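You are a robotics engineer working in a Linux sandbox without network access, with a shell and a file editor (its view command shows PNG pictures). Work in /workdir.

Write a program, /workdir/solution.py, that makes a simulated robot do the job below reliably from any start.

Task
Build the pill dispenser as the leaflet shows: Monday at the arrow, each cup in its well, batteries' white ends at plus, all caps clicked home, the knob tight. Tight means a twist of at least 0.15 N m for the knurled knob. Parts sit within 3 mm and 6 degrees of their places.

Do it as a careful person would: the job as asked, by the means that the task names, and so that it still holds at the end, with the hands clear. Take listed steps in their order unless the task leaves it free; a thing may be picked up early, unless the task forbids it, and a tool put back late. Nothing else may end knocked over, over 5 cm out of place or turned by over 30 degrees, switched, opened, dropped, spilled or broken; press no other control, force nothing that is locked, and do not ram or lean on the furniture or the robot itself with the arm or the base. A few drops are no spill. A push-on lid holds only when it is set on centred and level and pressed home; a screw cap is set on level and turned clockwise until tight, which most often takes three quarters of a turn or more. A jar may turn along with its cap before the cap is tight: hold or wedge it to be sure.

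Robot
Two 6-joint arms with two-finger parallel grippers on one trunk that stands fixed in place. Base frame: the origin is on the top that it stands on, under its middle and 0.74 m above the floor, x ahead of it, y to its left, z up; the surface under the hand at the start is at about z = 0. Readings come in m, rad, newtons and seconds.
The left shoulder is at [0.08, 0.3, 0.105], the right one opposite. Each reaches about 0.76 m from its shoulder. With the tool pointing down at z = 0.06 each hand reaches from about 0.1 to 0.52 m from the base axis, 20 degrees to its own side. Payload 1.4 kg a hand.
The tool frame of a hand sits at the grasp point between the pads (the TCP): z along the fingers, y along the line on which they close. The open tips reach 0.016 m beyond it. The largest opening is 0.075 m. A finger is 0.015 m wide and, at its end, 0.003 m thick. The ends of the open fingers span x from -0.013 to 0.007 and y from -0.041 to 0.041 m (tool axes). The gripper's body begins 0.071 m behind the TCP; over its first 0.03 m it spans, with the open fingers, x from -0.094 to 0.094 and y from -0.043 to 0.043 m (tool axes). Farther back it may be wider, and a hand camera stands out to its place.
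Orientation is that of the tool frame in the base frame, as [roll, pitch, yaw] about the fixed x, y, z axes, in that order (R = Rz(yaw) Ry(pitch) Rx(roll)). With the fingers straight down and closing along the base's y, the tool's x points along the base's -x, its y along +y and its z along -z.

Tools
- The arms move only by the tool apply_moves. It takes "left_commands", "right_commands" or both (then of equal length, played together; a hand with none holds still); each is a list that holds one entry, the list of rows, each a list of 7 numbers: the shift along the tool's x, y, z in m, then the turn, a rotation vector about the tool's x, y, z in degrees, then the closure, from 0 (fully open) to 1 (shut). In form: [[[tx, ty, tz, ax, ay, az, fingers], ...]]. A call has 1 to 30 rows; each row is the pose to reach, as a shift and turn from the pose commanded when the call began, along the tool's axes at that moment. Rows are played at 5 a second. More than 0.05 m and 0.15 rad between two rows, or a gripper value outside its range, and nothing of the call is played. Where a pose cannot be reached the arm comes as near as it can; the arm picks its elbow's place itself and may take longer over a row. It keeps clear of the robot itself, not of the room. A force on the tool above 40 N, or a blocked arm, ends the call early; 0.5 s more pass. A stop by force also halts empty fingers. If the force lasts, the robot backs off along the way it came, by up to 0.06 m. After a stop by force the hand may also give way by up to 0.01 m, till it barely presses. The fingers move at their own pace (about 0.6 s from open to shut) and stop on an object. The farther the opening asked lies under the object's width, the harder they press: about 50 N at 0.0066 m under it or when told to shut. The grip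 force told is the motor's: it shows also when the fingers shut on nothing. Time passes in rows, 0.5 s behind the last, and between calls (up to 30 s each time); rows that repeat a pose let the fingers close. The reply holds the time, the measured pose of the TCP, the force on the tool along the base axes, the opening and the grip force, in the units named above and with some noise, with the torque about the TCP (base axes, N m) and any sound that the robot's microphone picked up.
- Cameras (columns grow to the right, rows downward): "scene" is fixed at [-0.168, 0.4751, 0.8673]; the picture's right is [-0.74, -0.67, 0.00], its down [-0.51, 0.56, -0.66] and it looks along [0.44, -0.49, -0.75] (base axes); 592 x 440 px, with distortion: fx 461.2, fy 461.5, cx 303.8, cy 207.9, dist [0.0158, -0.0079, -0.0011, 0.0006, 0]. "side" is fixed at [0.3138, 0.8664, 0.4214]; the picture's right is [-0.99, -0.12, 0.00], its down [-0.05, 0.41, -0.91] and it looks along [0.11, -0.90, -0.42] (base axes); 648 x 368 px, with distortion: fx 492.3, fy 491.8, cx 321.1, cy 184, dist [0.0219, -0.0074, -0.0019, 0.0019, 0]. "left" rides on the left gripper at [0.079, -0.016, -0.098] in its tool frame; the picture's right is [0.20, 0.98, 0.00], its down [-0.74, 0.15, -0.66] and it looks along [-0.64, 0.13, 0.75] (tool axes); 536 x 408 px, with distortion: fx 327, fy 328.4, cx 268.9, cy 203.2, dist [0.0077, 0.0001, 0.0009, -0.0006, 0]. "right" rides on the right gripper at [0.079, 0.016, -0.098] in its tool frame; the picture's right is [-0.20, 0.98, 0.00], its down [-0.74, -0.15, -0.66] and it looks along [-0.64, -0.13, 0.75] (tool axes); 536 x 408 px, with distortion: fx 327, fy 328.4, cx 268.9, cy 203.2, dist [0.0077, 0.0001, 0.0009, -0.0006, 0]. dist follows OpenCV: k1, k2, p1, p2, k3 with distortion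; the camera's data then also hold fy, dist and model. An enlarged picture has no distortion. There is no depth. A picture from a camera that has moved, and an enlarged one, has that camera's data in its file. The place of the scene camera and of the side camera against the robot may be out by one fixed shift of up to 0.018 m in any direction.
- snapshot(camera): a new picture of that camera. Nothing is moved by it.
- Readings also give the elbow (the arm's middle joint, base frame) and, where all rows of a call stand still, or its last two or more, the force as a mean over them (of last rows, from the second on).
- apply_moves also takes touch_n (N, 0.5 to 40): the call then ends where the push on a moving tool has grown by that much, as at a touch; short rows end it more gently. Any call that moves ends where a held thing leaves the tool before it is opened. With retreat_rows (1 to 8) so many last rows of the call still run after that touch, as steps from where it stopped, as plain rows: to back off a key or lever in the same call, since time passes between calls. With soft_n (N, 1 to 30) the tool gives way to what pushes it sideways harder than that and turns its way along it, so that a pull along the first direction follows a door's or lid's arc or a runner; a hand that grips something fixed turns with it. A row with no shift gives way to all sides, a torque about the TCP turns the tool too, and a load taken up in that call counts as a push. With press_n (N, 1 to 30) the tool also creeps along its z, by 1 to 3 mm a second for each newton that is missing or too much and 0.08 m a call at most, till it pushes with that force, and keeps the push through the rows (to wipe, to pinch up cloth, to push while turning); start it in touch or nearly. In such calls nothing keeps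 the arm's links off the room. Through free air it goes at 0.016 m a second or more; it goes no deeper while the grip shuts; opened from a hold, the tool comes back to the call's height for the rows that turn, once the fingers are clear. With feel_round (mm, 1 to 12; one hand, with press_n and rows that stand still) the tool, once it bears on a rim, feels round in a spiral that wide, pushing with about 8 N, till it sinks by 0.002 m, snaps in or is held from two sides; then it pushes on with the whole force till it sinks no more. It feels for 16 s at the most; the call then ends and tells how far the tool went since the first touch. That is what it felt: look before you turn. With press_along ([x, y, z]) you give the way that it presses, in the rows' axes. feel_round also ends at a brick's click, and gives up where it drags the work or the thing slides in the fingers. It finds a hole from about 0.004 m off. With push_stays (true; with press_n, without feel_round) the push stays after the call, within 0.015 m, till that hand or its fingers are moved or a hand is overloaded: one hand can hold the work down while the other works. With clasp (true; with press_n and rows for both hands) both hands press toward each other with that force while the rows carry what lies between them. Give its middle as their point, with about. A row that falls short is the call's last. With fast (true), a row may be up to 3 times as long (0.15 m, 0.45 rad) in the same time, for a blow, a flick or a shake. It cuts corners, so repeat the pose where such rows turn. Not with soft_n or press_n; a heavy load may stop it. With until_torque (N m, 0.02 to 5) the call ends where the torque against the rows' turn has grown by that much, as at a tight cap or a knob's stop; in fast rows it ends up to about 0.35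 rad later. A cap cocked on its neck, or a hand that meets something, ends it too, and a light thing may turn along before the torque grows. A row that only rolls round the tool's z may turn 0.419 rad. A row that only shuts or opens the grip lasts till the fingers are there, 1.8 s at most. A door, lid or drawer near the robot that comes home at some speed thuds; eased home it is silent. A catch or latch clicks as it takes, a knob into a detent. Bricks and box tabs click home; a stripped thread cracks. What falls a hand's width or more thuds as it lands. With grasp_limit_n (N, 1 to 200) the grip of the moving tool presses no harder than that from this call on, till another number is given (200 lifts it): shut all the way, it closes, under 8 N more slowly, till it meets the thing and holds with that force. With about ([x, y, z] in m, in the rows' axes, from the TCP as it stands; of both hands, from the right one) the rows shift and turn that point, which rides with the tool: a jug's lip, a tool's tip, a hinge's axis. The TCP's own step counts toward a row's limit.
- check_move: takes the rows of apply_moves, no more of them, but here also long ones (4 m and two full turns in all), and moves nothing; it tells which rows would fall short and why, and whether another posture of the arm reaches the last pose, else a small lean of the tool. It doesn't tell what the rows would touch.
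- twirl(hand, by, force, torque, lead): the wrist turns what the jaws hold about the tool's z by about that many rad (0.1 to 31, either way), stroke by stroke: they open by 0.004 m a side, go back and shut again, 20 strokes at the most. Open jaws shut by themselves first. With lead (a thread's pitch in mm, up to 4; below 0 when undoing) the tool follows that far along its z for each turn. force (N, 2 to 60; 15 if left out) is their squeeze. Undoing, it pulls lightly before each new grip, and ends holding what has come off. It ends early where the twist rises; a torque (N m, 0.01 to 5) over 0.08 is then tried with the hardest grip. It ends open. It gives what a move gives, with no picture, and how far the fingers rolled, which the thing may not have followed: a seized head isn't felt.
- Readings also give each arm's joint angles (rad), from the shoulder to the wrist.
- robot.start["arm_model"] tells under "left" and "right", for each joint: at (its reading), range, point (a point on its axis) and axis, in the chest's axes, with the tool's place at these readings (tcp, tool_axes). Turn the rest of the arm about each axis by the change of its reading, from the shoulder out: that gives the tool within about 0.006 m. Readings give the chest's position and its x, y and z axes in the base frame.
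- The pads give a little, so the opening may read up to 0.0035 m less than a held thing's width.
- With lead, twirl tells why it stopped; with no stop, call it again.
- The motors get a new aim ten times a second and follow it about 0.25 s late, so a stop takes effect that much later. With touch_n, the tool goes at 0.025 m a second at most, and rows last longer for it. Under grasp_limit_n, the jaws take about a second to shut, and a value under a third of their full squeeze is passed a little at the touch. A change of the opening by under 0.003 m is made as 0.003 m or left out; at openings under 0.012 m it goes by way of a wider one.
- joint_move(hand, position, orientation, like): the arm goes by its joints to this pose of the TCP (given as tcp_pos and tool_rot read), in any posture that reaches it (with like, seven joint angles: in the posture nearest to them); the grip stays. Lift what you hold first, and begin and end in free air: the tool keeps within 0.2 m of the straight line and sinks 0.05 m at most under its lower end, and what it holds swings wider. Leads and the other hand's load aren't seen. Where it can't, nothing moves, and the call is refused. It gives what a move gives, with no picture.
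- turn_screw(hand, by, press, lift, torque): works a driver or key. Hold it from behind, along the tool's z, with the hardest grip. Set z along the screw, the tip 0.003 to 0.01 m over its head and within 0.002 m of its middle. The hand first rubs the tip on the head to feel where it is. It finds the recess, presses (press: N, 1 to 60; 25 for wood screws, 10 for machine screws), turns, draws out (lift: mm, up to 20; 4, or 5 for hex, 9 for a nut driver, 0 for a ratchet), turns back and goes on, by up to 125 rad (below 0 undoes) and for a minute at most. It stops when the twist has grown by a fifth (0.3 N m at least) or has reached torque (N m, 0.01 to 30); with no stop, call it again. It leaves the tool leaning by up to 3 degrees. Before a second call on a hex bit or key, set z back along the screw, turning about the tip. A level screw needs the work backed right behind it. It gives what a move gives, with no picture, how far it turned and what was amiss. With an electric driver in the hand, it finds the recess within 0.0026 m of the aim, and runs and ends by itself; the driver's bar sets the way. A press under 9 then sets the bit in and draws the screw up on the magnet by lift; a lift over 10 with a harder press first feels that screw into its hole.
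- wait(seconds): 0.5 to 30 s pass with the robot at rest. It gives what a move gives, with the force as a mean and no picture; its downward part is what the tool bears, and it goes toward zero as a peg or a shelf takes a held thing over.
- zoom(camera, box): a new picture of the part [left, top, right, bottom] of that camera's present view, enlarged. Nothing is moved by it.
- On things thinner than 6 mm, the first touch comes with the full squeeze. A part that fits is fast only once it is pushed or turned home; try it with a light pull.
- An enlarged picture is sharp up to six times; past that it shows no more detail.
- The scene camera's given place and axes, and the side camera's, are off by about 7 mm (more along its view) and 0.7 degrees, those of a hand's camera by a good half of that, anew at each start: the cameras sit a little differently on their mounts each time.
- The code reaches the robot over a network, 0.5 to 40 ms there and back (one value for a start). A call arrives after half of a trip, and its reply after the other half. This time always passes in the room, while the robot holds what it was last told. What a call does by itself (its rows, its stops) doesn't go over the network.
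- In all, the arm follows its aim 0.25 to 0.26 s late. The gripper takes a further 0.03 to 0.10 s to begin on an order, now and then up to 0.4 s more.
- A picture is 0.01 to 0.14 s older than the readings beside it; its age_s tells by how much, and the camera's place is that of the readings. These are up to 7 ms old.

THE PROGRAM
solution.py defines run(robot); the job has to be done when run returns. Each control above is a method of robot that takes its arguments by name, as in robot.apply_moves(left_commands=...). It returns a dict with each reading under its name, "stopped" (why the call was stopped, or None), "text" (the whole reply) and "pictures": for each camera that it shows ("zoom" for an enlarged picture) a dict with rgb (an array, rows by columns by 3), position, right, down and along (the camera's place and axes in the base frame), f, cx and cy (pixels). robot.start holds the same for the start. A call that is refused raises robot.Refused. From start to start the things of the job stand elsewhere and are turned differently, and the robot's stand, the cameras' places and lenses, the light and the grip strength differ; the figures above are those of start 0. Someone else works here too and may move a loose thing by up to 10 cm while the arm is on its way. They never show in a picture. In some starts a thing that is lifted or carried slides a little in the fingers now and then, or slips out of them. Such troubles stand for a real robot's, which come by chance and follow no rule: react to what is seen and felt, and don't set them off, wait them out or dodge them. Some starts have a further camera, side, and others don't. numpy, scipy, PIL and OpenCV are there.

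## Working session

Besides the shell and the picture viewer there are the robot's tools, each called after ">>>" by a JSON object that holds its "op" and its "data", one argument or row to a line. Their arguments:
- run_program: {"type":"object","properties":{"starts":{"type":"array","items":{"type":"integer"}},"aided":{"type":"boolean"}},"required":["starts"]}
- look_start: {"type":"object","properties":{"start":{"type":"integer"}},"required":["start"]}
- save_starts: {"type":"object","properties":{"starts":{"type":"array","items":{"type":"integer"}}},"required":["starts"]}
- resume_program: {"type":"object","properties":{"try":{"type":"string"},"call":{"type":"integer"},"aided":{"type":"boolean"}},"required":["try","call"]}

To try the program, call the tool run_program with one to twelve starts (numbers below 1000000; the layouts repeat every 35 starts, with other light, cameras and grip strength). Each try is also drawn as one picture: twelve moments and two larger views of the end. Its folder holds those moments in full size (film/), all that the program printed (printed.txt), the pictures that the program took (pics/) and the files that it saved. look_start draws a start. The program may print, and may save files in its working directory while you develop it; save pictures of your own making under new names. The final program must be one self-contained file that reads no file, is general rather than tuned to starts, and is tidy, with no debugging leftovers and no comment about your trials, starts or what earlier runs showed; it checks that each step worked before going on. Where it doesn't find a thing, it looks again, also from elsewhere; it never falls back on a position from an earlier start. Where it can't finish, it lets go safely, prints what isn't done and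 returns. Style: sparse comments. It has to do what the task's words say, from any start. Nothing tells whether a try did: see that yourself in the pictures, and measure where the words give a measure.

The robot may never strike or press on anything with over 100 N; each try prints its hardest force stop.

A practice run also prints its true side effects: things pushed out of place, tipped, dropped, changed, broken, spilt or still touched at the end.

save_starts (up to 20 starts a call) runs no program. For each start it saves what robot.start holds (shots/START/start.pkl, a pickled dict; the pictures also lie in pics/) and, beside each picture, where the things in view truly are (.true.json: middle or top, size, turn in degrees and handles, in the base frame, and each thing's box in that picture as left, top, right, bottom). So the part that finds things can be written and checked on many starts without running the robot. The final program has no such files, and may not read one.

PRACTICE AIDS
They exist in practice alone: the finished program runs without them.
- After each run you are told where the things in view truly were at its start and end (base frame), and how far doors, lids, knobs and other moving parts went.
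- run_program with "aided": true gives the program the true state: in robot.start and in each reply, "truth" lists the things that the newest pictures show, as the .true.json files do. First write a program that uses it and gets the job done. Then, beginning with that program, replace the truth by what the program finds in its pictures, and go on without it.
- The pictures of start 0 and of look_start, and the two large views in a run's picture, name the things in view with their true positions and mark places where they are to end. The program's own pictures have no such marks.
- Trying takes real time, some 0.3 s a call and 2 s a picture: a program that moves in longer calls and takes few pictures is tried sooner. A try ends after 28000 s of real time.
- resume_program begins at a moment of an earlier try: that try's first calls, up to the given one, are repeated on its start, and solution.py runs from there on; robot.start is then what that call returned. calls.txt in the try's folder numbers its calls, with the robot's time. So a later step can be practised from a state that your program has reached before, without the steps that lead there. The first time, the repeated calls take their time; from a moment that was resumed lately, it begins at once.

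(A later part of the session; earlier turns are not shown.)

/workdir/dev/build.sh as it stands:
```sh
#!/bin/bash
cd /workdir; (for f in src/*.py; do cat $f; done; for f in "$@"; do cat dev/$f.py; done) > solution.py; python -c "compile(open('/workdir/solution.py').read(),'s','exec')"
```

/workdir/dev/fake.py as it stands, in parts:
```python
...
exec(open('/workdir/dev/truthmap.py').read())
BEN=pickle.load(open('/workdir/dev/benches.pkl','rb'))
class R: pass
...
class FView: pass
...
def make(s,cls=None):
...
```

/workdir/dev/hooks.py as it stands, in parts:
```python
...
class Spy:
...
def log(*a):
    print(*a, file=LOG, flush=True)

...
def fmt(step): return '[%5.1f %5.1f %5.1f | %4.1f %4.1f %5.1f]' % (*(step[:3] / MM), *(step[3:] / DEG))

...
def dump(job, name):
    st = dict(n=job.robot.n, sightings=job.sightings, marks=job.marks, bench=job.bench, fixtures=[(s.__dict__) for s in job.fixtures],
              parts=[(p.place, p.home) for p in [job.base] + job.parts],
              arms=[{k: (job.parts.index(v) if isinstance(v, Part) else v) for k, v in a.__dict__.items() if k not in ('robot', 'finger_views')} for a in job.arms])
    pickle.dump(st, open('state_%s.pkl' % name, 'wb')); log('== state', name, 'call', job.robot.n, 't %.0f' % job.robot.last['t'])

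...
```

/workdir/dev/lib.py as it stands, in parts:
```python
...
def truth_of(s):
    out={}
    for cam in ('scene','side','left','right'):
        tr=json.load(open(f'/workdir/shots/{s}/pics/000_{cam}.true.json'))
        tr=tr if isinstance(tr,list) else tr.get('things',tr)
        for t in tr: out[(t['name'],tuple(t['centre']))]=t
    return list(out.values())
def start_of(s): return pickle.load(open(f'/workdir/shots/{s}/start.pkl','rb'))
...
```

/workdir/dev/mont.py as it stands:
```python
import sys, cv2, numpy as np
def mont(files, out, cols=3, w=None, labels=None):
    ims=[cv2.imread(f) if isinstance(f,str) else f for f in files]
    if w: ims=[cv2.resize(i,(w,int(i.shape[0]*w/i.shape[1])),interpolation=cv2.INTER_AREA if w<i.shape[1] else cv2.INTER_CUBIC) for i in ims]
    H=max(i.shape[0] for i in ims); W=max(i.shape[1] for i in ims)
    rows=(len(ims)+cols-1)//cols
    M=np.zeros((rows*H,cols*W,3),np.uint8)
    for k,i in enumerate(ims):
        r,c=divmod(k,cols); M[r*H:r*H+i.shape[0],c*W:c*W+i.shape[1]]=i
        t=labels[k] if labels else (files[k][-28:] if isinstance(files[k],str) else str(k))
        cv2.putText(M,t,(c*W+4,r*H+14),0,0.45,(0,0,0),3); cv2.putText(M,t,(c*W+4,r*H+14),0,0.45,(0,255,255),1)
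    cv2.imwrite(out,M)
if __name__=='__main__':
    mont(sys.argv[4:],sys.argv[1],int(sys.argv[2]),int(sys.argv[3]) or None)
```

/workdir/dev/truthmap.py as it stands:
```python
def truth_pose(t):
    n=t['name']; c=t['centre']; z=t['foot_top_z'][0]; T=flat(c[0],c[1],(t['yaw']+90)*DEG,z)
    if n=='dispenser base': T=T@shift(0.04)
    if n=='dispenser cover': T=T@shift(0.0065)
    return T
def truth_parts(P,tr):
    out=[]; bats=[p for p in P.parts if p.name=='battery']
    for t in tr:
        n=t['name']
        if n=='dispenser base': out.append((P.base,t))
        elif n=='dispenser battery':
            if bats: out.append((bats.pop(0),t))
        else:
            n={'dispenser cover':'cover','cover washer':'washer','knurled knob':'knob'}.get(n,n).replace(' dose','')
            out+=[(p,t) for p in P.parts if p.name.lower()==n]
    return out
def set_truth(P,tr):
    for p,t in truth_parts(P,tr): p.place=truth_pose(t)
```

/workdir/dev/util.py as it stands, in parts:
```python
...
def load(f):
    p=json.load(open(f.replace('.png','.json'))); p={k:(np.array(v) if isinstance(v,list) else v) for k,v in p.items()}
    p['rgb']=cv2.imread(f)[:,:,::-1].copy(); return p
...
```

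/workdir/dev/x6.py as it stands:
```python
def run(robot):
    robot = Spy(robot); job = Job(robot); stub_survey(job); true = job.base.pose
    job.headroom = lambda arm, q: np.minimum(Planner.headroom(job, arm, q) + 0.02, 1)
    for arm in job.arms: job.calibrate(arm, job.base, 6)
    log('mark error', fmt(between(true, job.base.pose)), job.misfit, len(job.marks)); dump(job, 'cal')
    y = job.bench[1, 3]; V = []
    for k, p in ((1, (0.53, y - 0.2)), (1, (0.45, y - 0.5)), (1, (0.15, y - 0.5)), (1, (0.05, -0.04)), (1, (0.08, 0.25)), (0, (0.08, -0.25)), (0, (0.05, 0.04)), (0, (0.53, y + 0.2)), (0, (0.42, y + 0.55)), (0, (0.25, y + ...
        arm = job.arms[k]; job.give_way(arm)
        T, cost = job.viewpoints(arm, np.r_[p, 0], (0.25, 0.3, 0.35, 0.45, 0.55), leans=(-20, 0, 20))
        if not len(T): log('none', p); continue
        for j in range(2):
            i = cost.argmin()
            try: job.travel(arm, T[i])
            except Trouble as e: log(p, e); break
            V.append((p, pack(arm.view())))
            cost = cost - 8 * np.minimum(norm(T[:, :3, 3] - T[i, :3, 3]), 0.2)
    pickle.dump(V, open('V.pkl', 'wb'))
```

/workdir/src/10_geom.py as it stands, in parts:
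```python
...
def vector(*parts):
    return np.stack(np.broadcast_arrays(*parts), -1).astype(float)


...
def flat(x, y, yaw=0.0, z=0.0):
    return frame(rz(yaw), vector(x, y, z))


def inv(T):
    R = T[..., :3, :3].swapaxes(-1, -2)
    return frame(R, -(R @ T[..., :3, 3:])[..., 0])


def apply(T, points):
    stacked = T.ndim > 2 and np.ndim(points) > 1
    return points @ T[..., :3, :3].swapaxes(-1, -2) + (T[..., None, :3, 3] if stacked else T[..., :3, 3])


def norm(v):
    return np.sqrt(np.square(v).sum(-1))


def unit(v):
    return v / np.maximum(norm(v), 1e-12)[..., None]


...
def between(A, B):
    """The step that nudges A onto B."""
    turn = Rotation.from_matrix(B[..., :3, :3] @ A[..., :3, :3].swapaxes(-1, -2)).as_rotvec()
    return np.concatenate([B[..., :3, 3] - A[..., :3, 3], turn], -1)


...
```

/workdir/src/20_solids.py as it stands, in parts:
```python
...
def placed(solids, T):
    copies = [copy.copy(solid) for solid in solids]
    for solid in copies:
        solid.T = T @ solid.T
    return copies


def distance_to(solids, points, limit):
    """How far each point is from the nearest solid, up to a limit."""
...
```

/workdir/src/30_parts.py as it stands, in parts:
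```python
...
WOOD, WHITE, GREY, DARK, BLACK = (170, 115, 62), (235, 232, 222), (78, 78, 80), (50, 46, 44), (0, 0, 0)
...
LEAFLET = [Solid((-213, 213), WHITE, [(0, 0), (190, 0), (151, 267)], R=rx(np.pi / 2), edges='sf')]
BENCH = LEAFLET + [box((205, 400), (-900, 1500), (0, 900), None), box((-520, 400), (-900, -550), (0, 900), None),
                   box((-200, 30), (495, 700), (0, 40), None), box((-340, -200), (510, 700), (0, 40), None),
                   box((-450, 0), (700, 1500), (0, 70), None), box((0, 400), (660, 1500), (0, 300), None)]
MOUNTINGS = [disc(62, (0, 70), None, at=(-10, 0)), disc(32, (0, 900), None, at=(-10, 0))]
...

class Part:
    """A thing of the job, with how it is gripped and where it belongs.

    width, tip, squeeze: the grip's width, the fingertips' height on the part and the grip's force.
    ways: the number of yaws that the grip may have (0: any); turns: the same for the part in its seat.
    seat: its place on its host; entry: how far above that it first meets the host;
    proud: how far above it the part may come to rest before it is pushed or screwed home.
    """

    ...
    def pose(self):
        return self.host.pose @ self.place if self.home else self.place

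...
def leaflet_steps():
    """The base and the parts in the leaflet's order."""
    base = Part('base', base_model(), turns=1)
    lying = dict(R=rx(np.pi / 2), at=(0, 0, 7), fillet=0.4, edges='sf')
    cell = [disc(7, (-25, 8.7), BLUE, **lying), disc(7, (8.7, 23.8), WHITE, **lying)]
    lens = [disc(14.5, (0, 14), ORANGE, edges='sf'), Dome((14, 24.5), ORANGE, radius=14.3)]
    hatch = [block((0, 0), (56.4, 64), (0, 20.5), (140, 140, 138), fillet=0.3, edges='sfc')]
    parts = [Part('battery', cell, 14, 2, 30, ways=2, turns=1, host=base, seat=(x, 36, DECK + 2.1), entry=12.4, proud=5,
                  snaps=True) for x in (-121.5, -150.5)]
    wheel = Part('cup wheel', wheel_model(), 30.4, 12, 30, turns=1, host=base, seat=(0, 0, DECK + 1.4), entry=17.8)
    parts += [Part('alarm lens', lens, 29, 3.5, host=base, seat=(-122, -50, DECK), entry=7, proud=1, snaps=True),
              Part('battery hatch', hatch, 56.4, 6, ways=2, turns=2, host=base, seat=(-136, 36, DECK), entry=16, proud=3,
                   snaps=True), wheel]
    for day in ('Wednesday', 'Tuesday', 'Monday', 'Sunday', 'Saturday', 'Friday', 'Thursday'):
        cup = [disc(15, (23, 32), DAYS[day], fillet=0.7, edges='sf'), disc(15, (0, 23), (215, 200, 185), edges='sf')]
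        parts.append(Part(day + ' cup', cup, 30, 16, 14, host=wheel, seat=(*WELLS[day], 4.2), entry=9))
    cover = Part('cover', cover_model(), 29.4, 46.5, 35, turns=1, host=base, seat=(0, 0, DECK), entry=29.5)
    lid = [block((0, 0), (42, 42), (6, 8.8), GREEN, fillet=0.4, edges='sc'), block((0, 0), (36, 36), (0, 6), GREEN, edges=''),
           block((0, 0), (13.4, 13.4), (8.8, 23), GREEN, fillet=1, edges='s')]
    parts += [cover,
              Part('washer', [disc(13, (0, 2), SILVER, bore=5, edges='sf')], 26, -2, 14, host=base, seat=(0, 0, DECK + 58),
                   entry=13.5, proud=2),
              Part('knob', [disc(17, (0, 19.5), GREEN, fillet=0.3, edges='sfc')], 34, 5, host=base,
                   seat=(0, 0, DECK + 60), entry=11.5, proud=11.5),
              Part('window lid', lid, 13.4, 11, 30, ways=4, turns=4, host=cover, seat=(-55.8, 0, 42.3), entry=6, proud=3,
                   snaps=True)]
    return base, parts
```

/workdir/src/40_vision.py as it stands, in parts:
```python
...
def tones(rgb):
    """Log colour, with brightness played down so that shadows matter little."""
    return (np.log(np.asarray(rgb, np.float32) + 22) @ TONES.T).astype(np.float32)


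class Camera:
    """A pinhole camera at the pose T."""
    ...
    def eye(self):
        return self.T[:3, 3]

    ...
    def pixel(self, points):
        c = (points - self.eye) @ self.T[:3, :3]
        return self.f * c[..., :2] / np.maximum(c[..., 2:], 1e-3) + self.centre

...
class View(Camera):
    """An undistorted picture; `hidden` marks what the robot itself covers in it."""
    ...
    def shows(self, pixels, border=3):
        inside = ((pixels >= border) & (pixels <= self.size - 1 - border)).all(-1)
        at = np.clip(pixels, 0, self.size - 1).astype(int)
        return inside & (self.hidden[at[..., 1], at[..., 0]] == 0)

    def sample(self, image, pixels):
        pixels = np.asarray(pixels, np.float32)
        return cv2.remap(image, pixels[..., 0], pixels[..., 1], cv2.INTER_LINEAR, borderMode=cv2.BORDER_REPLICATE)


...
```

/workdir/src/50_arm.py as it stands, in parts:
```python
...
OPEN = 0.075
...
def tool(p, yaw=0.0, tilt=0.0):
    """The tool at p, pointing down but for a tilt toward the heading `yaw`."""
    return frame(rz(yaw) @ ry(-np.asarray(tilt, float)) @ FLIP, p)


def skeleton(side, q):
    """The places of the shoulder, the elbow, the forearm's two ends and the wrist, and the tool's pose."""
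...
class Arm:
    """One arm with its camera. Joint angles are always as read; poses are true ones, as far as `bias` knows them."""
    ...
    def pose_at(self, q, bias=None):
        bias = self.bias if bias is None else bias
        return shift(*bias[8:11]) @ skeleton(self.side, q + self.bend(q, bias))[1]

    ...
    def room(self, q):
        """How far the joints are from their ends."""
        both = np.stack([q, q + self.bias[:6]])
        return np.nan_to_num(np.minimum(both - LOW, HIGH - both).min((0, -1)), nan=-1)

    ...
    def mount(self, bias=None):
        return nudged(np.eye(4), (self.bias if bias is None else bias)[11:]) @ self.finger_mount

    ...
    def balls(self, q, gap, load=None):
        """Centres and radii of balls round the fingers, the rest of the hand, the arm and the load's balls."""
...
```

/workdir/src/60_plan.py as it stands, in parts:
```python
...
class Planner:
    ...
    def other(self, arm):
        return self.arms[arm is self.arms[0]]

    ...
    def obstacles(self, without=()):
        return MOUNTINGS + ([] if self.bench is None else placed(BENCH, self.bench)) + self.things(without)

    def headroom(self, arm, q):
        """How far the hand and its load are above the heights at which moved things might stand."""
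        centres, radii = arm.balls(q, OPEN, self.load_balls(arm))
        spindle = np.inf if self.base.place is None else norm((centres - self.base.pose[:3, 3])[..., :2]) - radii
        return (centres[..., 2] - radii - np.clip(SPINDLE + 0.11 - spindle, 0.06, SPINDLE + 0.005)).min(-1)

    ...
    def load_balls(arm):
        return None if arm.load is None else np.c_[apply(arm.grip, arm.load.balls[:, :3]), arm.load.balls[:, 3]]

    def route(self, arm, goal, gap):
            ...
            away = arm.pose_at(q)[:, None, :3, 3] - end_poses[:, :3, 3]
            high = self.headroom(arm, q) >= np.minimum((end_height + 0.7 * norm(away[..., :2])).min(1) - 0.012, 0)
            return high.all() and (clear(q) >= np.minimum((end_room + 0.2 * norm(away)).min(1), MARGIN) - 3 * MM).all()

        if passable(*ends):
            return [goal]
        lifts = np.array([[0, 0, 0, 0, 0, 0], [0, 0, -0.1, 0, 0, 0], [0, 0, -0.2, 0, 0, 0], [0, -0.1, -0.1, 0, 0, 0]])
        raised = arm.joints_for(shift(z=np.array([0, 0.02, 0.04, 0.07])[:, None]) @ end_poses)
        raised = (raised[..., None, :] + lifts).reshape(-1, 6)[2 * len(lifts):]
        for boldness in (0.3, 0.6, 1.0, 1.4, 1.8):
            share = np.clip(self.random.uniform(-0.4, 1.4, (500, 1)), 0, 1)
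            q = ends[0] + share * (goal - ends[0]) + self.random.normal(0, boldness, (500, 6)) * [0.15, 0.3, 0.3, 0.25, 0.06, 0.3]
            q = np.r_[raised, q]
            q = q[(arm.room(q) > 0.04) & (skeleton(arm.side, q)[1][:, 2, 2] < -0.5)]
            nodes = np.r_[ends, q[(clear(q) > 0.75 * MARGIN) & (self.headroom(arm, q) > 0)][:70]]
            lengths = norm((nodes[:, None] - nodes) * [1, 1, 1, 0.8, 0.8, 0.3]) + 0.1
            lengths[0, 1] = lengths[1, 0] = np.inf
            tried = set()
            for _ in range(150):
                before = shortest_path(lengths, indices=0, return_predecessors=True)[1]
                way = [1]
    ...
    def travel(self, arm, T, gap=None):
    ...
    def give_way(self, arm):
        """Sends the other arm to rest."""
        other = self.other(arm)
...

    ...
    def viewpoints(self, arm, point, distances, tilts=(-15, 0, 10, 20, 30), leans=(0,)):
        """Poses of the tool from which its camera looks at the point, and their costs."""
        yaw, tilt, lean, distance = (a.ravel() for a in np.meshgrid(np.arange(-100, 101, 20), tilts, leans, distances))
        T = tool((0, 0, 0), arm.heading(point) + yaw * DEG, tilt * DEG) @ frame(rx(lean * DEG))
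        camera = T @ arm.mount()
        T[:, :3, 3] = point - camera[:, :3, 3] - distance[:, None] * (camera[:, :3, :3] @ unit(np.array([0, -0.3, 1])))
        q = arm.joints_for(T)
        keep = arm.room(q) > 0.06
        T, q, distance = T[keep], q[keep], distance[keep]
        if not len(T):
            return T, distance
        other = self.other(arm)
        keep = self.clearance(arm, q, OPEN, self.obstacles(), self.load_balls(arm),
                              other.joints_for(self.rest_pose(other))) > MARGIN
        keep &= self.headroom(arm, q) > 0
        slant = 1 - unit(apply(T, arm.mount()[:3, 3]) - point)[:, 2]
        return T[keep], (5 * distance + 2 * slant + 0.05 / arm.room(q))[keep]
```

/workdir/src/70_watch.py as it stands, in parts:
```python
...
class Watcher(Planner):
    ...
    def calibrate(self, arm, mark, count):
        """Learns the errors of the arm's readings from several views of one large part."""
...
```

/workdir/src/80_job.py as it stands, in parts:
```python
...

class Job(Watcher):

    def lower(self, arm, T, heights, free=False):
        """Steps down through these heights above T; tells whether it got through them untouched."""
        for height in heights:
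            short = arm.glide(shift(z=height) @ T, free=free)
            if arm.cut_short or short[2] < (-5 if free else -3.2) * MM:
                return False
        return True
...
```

```bash
cd /workdir; cat > dev/t.py <<'EOF'
__name__='x'
exec(open('/workdir/dev/fake.py').read())
import re
D=pickle.load(open('runs/016_start12/checks.pkl','rb')); P=make(12); arm=P.arms[0]; arm.bias[:]=0
rows=[]
for q,gap,text,cl in D:
    m=re.search(r'fall short: row ([\d, ]+) \(row \d+: ([^;]*);',text)
    bad=[int(x)-2 for x in m.group(1).split(',')] if m else []
    why=m.group(2) if m else text[:60]
    if bad and bad[0]<=0: rows.append(('first',why,cl[0])); continue
    if not bad: rows.append(('none',why,cl.min())); continue
    k=bad[0]; T=skeleton(1,q[k])[1]; c,r=arm.balls(q[k],gap); d=distance_to(MOUNTINGS,c,0.09)-r; d[-9]=1
    near='arm' if norm(T[:2,3]-[0.06,0.3])<norm(T[:2,3]-[-0.01,0]) else 'pole'
    own=(norm(c[:-9,None]-c[None,-9:-7]).min(-1)-r[:-9]-0.03)
    rows.append((near,why,cl[k],int(d.argmin()),d.min(),own.min()))
import collections
print(collections.Counter((r[0],r[1]) for r in rows))
for kind in('first','none','arm','pole'):
    v=np.array([r[2] for r in rows if r[0]==kind])*1000
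    if len(v): print(kind,np.percentile(v,[0,5,25,50,75,95,100]).round())
for kind in('arm','pole'):
    g=collections.defaultdict(list)
    for r in rows:
        if r[0]==kind: g[r[3] if r[4]<=r[5] else 'own'].append(round(r[2]*1000))
    for k in sorted(g,key=str): print(kind,k,sorted(g[k]))
EOF
python dev/t.py
```

```text
Counter({('arm', "the arm would meet the robot's body"): 150, ('pole', "the arm would meet the robot's body"): 63, ('first', "the arm would meet the robot's body"): 23, ('first', 'joint 6 at its end (1 is at the shoulder)'): 11, ('first', 'the arm would meet the other arm'): 3})
first [ 0.  2.  7. 15. 29. 34. 34.]
arm [-36. -20.  -3.   4.  10.  24.  31.]
pole [-53. -26. -17. -14. -11.  -4.  30.]
arm 0 [1, 2, 3, 5, 8, 9, 10, 10, 11, 12, 17, 19, 20, 20]
arm 1 [3, 7, 8, 12, 20]
arm 12 [-1, 0, 1, 2, 3, 3, 9, 12, 17, 18]
arm 13 [8, 21, 22]
arm 14 [14, 24, 25, 26]
arm 15 [28]
arm 16 [31]
arm 19 [11, 14]
arm 2 [23, 31]
arm 21 [9, 22]
arm 24 [4, 4, 7, 7]
arm 25 [27]
arm 26 [0, 4, 4, 4, 6]
arm 27 [1, 4, 7]
arm 28 [-5, -3, -2, 0, 0, 1, 2, 3, 3, 4, 4, 10, 10]
arm 29 [5, 5, 7, 7, 9, 10, 10, 10, 11, 19, 25]
arm 3 [11, 24]
arm 32 [-36, -33, -29, -29, -23, -23, -21, -20, -19, -19, -19, -19, -15, -14, -13, -13, -12, -11, -9, -9, -8, -7, -6, -6, -5, -5, -4, -4, -3, -3, -3, -1, -1, -1, 0, 0, 0, 0, 1, 2, 3, 3, 4, 4, 6, 6, 6, 7, 7, 7, 7, 8, 8, 8, 10, 19]
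arm 41 [-5]
arm 42 [-12, -12, -9, -4, -2, 0, 11, 13]
arm 5 [14]
arm 7 [12]
pole 0 [-10]
pole 11 [-18, -6]
pole 19 [-18, -14, -13, -12, -10]
pole 20 [-15, -10, -10, -5]
pole 21 [-26, -25, -22, -16, -16, -16]
pole 22 [-11]
pole 23 [-18, -18, -17, -15, -15, -15, -15, -14, -14, -14, -14, -13, -12, -12, -11, -11, -11]
pole 24 [-12]
pole 25 [-20, -16]
pole 26 [-3]
pole 28 [-16, -15, -13, -12, -11, -7]
pole 32 [-53, -39, -26, -22, -21, -19, -14, -14, -3, 11, 30]
pole 39 [-27]
pole 7 [-14]
pole 8 [-15, -12, -7]
pole 9 [-16]
```

```bash
cd /workdir; python - <<'EOF'
p='src/30_parts.py'; s=open(p).read()
print(s[s.index('class Part:'):][:200])
EOF
cat > dev/t.py <<'EOF'
__name__='x'
exec(open('/workdir/dev/fake.py').read())
# colours of parts relative to the wood, over all starts and cameras
import collections
acc=collections.defaultdict(list)
for run in (19,17):
    D=pickle.load(open(f'/workdir/runs/007_start{run}/log.pkl','rb'))
    print([ (l['thing']['name'],round(l['h'],2),len(l['pics'])) for l in D['log']][:50])
for s in range(35):
    P=make(s); st=start_of(s)
    for cam in ('scene','side'):
        v=View(st['pictures'][cam])
        g=vector(*np.meshgrid(np.arange(0.1,0.5,0.01),P.bench[1,3]+np.arange(-0.45,0.45,0.01)),0)
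        px=v.pixel(g); ok=v.shows(px); t=v.sample(v.tones,px)[ok]
        t=t[(t[:,1]>0.12)&(t[:,2]>0.25)]
        acc[cam].append(np.median(t,0))
for k,v in acc.items(): print(k,np.percentile(v,[0,10,50,90,100],axis=0))
print(tones(WOOD))
EOF
python dev/t.py
```

```text
class Part:
    """A thing of the job, with how it is gripped and where it belongs.

    width, tip, squeeze: the grip's width, the fingertips' height on the part and the grip's force.
    ways: the nTraceback (most recent call last):
  File "/workdir/dev/t.py", line 8, in <module>
    print([ (l['thing']['name'],round(l['h'],2),len(l['pics'])) for l in D['log']][:50])
                                ~~~~~^^^^^^^^^^
TypeError: type str doesn't define __round__ method
```

```bash
cd /workdir; sed -i '5,8d' dev/t.py; sed -i 's/^import collections/import collections\nacc=collections.defaultdict(list)/' dev/t.py; python dev/t.py
```

```text
scene [[2.7686 0.1697 0.4264]
 [2.852  0.1845 0.4481]
 [2.9257 0.215  0.5019]
 [2.9844 0.2437 0.5231]
 [3.0067 0.2796 0.5729]]
side [[2.8312 0.1633 0.4266]
 [2.8837 0.1858 0.4499]
 [2.9364 0.2105 0.4933]
 [2.9967 0.2318 0.5391]
 [3.0439 0.2614 0.5634]]
[2.9217 0.2396 0.5395]
```

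```bash
cd /workdir; cat > dev/t.py <<'EOF'
__name__='x'
exec(open('/workdir/dev/fake.py').read())
im=np.full((800,1500,3),255,np.uint8)
pix=lambda p:(int(750-p[1]*1000),int(250-p[0]*1000))
P=make(0)
for s in BENCH:
    c=apply(s.T,s.corners); cv2.polylines(im,[np.array([pix(p) for p in c[ConvexHull(c[:,:2]).vertices]])],True,(0,0,0),1)
for s in range(35):
    P=make(s); known={t['name'] for t in truth_of(s)}
    for p in [P.base]+P.parts:
        if p.name=='knob' and 'knurled knob' not in known: continue
        T=inv(P.bench)@p.pose; col=tuple(int(c) for c in p.solids[0].colour[::-1]) if p.name not in('base','cover','cup wheel','washer') else (0,0,0)
        cv2.circle(im,pix(T[:3,3]),4,col,-1)
        if 'cup' not in p.name[-3:]: cv2.putText(im,p.name.split()[-1][:3],pix(T[:3,3]),0,0.4,(80,80,80),1)
cv2.imwrite('v/a.png',im)
EOF
python dev/t.py
```

```text
(no output)
```

View /workdir/v/a.png

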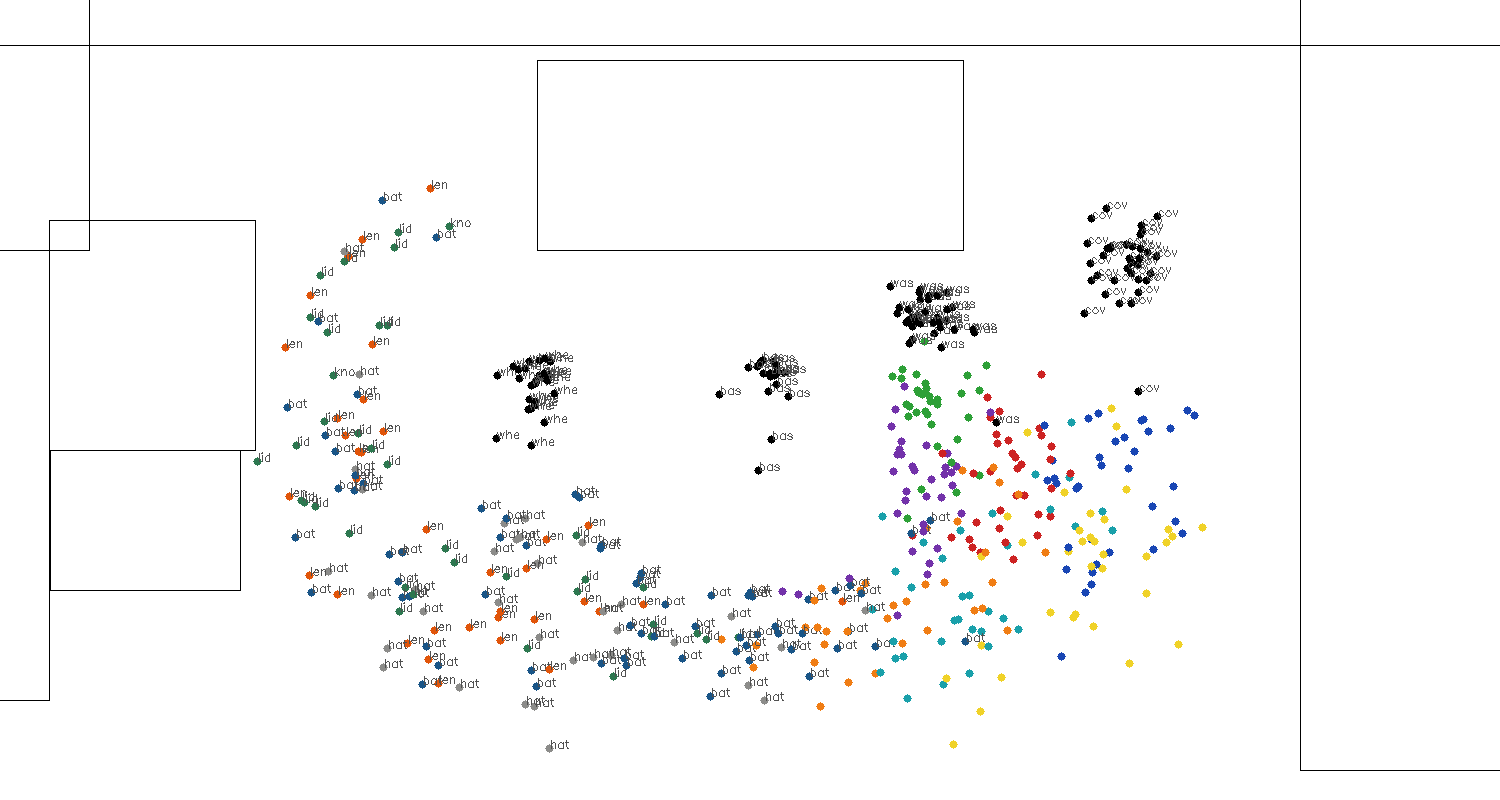

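```bash
cd /workdir; cat > src/75_search.py <<'EOF'


class Searcher(Watcher):
    """Finds things whose place is not known."""

    def table(self):
        """Points of the table on which parts may lie."""
        grid = vector(*np.meshgrid(np.arange(-0.53, 0.15, 0.03), np.arange(-0.52, 0.57, 0.03)), 0.015).reshape(-1, 3)
        cells = apply(self.bench, grid)
        return cells[distance_to(MOUNTINGS + placed(BENCH, self.bench), cells, 0.01) > 0]

    def sweep(self, cells, weights):
        """Yields an arm and its view, each time of the weightiest cells that have not been seen yet."""
        closeness = np.exp(-(norm(cells[:, None] - cells) / 0.12) ** 2)
        arm = None
        while weights.sum() > 1.5:
            aim = (closeness @ weights * (weights > 0)).argmax()
            options = []
            for seer in self.arms:
                T, cost = self.viewpoints(seer, cells[aim], (0.25, 0.32, 0.4, 0.5), (-30, -15, 0, 15), (-20, 0, 20))
                if len(T):
                    gain = self.in_sight(seer, T, cells) @ weights / (closeness[aim] @ weights)
                    cost = 0.3 * cost - gain + 0.3 * (seer is not arm) + 0.15 * self.random.random(len(T))
                    options.append((cost.min(), seer, T[cost.argmin()]))
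            weights = weights * (1 - 0.7 * closeness[aim])
            if options:
                _, arm, T = min(options, key=lambda option: option[0])
                self.give_way(arm)
                self.travel(arm, T, OPEN)
                view = arm.view()
                sight_lines = cells + np.linspace(0.05, 0.6, 12)[:, None, None] * (view.eye - cells)
                free = distance_to(MOUNTINGS + placed(LEAFLET, self.bench), sight_lines, 0.02).min(0) > 0.005
                weights = weights * ~(self.in_sight(arm, view.hand[None], cells)[0] & free)
                yield arm, view

    @staticmethod
    def in_sight(arm, T, cells):
        """Which cells the camera shows well, above the fingers, from each pose of the tool."""
        camera, lens = T @ arm.mount(), Camera(arm.lens, np.eye(4))
        local = apply(inv(camera), cells)
        share = lens.pixel(local) / lens.size
        away = camera[:, None, :3, 3] - cells
        return (abs(share - [0.5, 0.33]) < [0.43, 0.26]).all(-1) & (norm(away) < 0.55) & (unit(away)[..., 2] > 0.5)
EOF
sed -i 's/^class Job(Watcher)/class Job(Searcher)/' src/80_job.py
cat > dev/t.py <<'EOF'
__name__='x'
exec(open('/workdir/dev/fake.py').read())
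def fview(arm,points=None):
    v=FView(); v.hand=arm.pose; v.picture=None; v.eye=(arm.pose@arm.mount())[:3,3]; return v
Arm.view=fview
for s in (0,3,4,11,18,24,19):
    P=make(s); c=P.table(); t0=time.time(); n=0; o=[]
    for a,v in P.sweep(c,np.ones(len(c))): o.append('%s%.2f'%(a.hand[0],v.eye[2]))
    print(s,len(c),len(o),o,time.time()-t0,sum(a.rows for a in P.arms))
EOF
python dev/t.py
```

```text
0 725 17 ['l0.32', 'r0.31', 'r0.24', 'l0.30', 'l0.30', 'r0.28', 'r0.24', 'r0.32', 'r0.24', 'r0.24', 'l0.24', 'r0.20', 'l0.26', 'l0.24', 'r0.25', 'l0.24', 'r0.24'] 3.050414562225342 551
3 733 14 ['r0.26', 'r0.26', 'l0.30', 'l0.26', 'r0.24', 'r0.30', 'r0.29', 'r0.32', 'l0.29', 'l0.24', 'r0.26', 'r0.30', 'r0.24', 'l0.29'] 2.927635669708252 366
4 725 17 ['r0.26', 'l0.26', 'l0.29', 'r0.28', 'r0.24', 'l0.24', 'l0.31', 'l0.30', 'l0.30', 'r0.24', 'l0.26', 'r0.24', 'l0.26', 'l0.24', 'l0.24', 'l0.26', 'r0.25'] 0.5899479389190674 421
11 733 20 ['r0.26', 'r0.26', 'r0.24', 'r0.24', 'r0.24', 'r0.32', 'r0.24', 'r0.26', 'r0.24', 'r0.31', 'l0.32', 'l0.29', 'l0.25', 'r0.26', 'r0.21', 'r0.30', 'r0.26', 'l0.24', 'r0.24', 'r0.25'] 5.716664552688599 530Traceback (most recent call last):
  File "/workdir/dev/t.py", line 8, in <module>
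    for a,v in P.sweep(c,np.ones(len(c))): o.append('%s%.2f'%(a.hand[0],v.eye[2]))
               ~~~~~~~^^^^^^^^^^^^^^^^^^^
  File "/workdir/src/75_search.py", line 29, in sweep
    self.travel(arm, T, OPEN)
    ~~~~~~~~~~~^^^^^^^^^^^^^^
  File "/workdir/src/60_plan.py", line 122, in travel
    for corner in self.route(arm, arm.joints_for(T), max(arm.gap, gap or 0)):
                  ~~~~~~~~~~^^^^^^^^^^^^^^^^^^^^^^^^^^^^^^^^^^^^^^^^^^^^^^^^
  File "/workdir/src/60_plan.py", line 108, in route
    raise Trouble('no clear way')
x.Trouble: no clear way
```

```bash
cd /workdir; cat > dev/t.py <<'EOF'
__name__='x'
exec(open('/workdir/dev/fake.py').read())
def fview(arm,points=None):
    v=FView(); v.hand=arm.pose; v.picture=None; v.eye=(arm.pose@arm.mount())[:3,3]; return v
Arm.view=fview
for s in (18,24,19,1,2,5,7,9,15):
    P=make(s); c=P.table(); t0=time.time(); n=0; o=[]
    _route=P.route
    def route(arm,goal,gap):
        try: return _route(arm,goal,gap)
        except Trouble:
            ends=np.array([arm.q,goal]); print(s,arm.hand); print(ends,arm.room(ends)); print(arm.pose_at(ends)[:,:3,3], P.other(arm).pose[:3,3])
            clear=partial(P.clearance,arm,gap=gap,solids=P.obstacles(),load=P.load_balls(arm))
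            q=np.linspace(*ends,15); print('clear',clear(q)*1000); print('head',P.headroom(arm,q)*1000); return [goal]
    P.route=route
    for a,v in P.sweep(c,np.ones(len(c))): o.append('%s%.2f'%(a.hand[0],v.eye[2]))
EOF
python dev/t.py; python dev/mont.py v/a.png 3 400 shots/0/pics/000_left.png shots/5/pics/000_right.png shots/7/pics/000_right.png
```

```text
18 left
[[ 1.4401  0.469   1.1647  1.2041  1.0124  1.5689]
 [ 1.6926 -0.6816  2.0789  1.3507  1.3728  0.4643]] [0.3309 0.1843]
[[-0.0059 -0.1569  0.201 ]
 [-0.0081  0.1705  0.1807]] [ 0.185  -0.5165  0.17  ]
clear [ 34.      26.7946   2.7006 -17.2489 -43.5973 -38.2511 -47.0631 -41.4104 -34.3529 -40.2413 -25.908  -10.4852   9.9501  31.0852  34.    ]
head [ 97.2512 100.852  103.7926 106.0532 107.6183 108.4775 108.6251 108.0599 106.7858 104.8114 102.15    98.8197  94.8428  90.2463  85.0611]
19 right
[[ 0.     -0.1414  1.7646  1.254   1.5708 -0.    ]
 [ 2.81   -0.3667  2.3123  1.2973  2.1911 -0.8647]] [0.281 0.209]
[[ 0.31   -0.3     0.17  ]
 [-0.0213 -0.142   0.1307]] [0.1455 0.5349 0.17  ]
clear [34.     34.     34.     34.     29.5909 21.8799 14.5832  8.2939  3.5859  0.9769 -1.0982  3.6466  9.3941 18.1365 29.7015]
head [93.1492 84.3789 76.4202 69.2944 63.0159 57.5918 53.0217 49.2979 46.4047 44.3193 43.0111 42.4427 42.5697 43.3414 39.9027]
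15 left
[[ 2.2836 -0.2655  2.0554  1.2695  1.9142 -0.2424]
 [ 0.3483  0.627   1.0671  1.2163  1.9476 -1.2346]] [0.2655 0.3187]
[[-0.0079  0.1218  0.1351]
 [ 0.5256  0.2362  0.1366]] [ 0.1455 -0.5349  0.17  ]
clear [ 21.6399 -11.8649 -40.475  -39.1134 -52.2063 -24.5526  18.7299  34.      34.      34.      34.      34.      34.      34.      22.9637]
head [45.3068 51.7886 57.292  61.8085 65.3336 67.8669 69.4122 69.977  69.5732 68.2161 65.9251 62.7232 58.6369 53.6963 47.9344]
15 left
[[ 0.3483  0.627   1.0671  1.2163  1.9476 -1.2346]
 [ 2.1602  0.5307  1.1652  1.4569  2.0065  0.6885]] [0.3187 0.0781]
[[ 0.5256  0.2362  0.1366]
 [-0.1079 -0.0304  0.1254]] [ 0.1455 -0.5349  0.17  ]
clear [ 22.9637  34.      34.      34.      34.      34.      34.      34.      34.      15.0231 -21.5838 -49.9782 -34.3803  -2.1289  24.6607]
head [47.9344 45.9605 44.1454 42.4944 41.0112 39.6984 38.5581 37.5927 36.8053 36.2002 35.7833 35.5623 35.5469 35.749  36.182 ]
15 left
[[ 2.1602  0.5307  1.1652  1.4569  2.0065  0.6885]
 [ 1.4323  0.5649  0.9414  1.1998  1.5192 -1.0213]] [0.0781 0.3352]
[[-0.1079 -0.0304  0.1254]
 [ 0.1546 -0.1734  0.1741]] [ 0.1455 -0.5349  0.17  ]
clear [ 24.6607  14.3957   7.8321  -6.3937 -20.0585 -41.1208 -59.4833 -45.7433 -41.0082 -30.7688 -18.1054  -4.4018   9.7826  24.1953  32.378 ]
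head [36.182  38.8412 41.7415 44.8162 48.009  51.2767 54.591  57.9403 61.3302 64.7838 68.3414 72.0591 76.0072 80.2678 84.9315]
```

View /workdir/v/a.png

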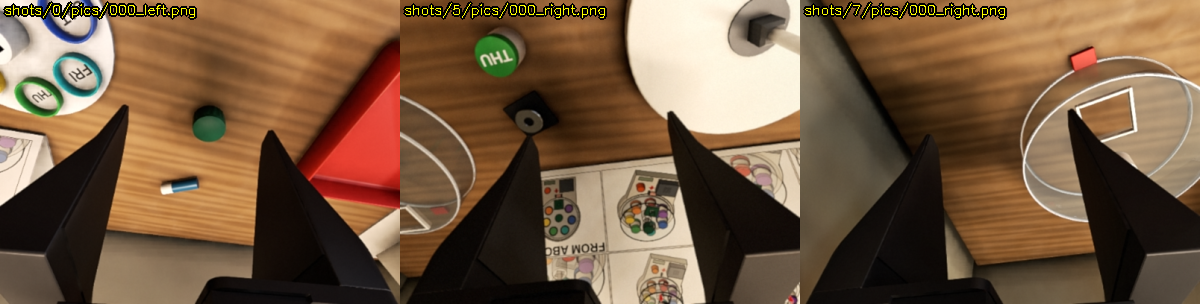

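```bash
cd /workdir; python - <<'EOF'
p='src/60_plan.py'; s=open(p).read()
s=s.replace("""        raised = (raised[..., None, :] + lifts).reshape(-1, 6)[2 * len(lifts):]
""","""        raised = (raised[..., None, :] + lifts).reshape(-1, 6)[2 * len(lifts):]
        folded = vector(np.linspace(ends[0, 0], goal[0], 3)[:, None], [-0.2, -0.55], [1.7, 1.9], 1.35, np.pi / 2, 0)
""")
s=s.replace("q = np.r_[raised, q]","q = np.r_[raised, folded.reshape(-1, 6), q]")
s=s.replace("keep = arm.room(q) > 0.06\n","keep = (arm.room(q) > 0.06) & (abs(q[:, 0]) < 1.9) & (T[:, 0, 3] > 0.06)\n")
open(p,'w').write(s)
p='src/75_search.py'; s=open(p).read()
s=s.replace("self.travel(arm, T, OPEN)","self.travel(arm, T, 0.004)")
s=s.replace("""        return (abs(share - [0.5, 0.33]) < [0.43, 0.26]).all(-1) & (norm(away) < 0.55) & (unit(away)[..., 2] > 0.5)""",
"""        beside = abs(share[..., 0] - 0.5) > 0.9 * (share[..., 1] - 0.25)
        return (abs(share - 0.5) < 0.44).all(-1) & beside & (norm(away) < 0.55) & (unit(away)[..., 2] > 0.5)""")
s=s.replace("shows well, above the fingers,","shows well, past the shut fingers,")
open(p,'w').write(s)
EOF
python dev/t.py
cat > dev/x8.py <<'EOF'

def run(robot):
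    robot = Spy(robot); job = Job(robot); set_truth(job, robot.truth); true = job.base.pose; V = []
    y = pickle.load(open('/workdir/dev/benches.pkl', 'rb'))[int(os.getcwd().split('start')[-1]) % 35]
    job.bench = flat(0.473 if int(os.getcwd().split('start')[-1]) % 35 in (15, 18) else 0.523, np.round((y + 0.01) / 0.05) * 0.05 - 0.01)
    for p in job.parts: p.place = None
    _view = Arm.view
    def view(arm, *a):
        v = _view(arm, *a); V.append((stage, job.arms.index(arm), v.q, pack(v), [a.q for a in job.arms])); return v
    Arm.view = view; stage = 'cal'
    for arm in job.arms: job.calibrate(arm, job.base, 6)
    log('mark error', fmt(between(true, job.base.pose)), job.misfit, len(job.marks)); dump(job, 'cal')
    job.give_way(job.arms[0]); job.give_way(job.arms[1])
    w, h = robot.start['pictures']['scene']['rgb'].shape[1::-1]
    for box in [(0, 0, w, h)] + [(int(a * w), int(b * h), int((a + 0.4) * w), int((b + 0.4) * h)) for a in (0, 0.3, 0.6) for b in (0, 0.3, 0.6)]:
        v = View(robot.zoom(camera='scene', box=list(box))['pictures']['zoom']); v.hand = None; V.append(('scene', None, None, pack(v), [a.q for a in job.arms]))
    stage = 'sweep'; c = job.table()
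    try:
        for arm, v in job.sweep(c, np.ones(len(c))): pass
    except Trouble as e: log(e)
    pickle.dump(V, open('V.pkl', 'wb')); log(len(V), robot.last['t'], time.time() - T0)
EOF
cat > dev/pack.py <<'EOF'
T0 = time.time()
def pack(v): return dict(pic={**v.picture, 'rgb': cv2.imencode('.jpg', v.rgb, [cv2.IMWRITE_JPEG_QUALITY, 96])[1]}, T=v.T, hand=v.hand, hidden=np.packbits(v.hidden))
EOF
dev/build.sh hooks pack x8
```

```text
(no output)
```

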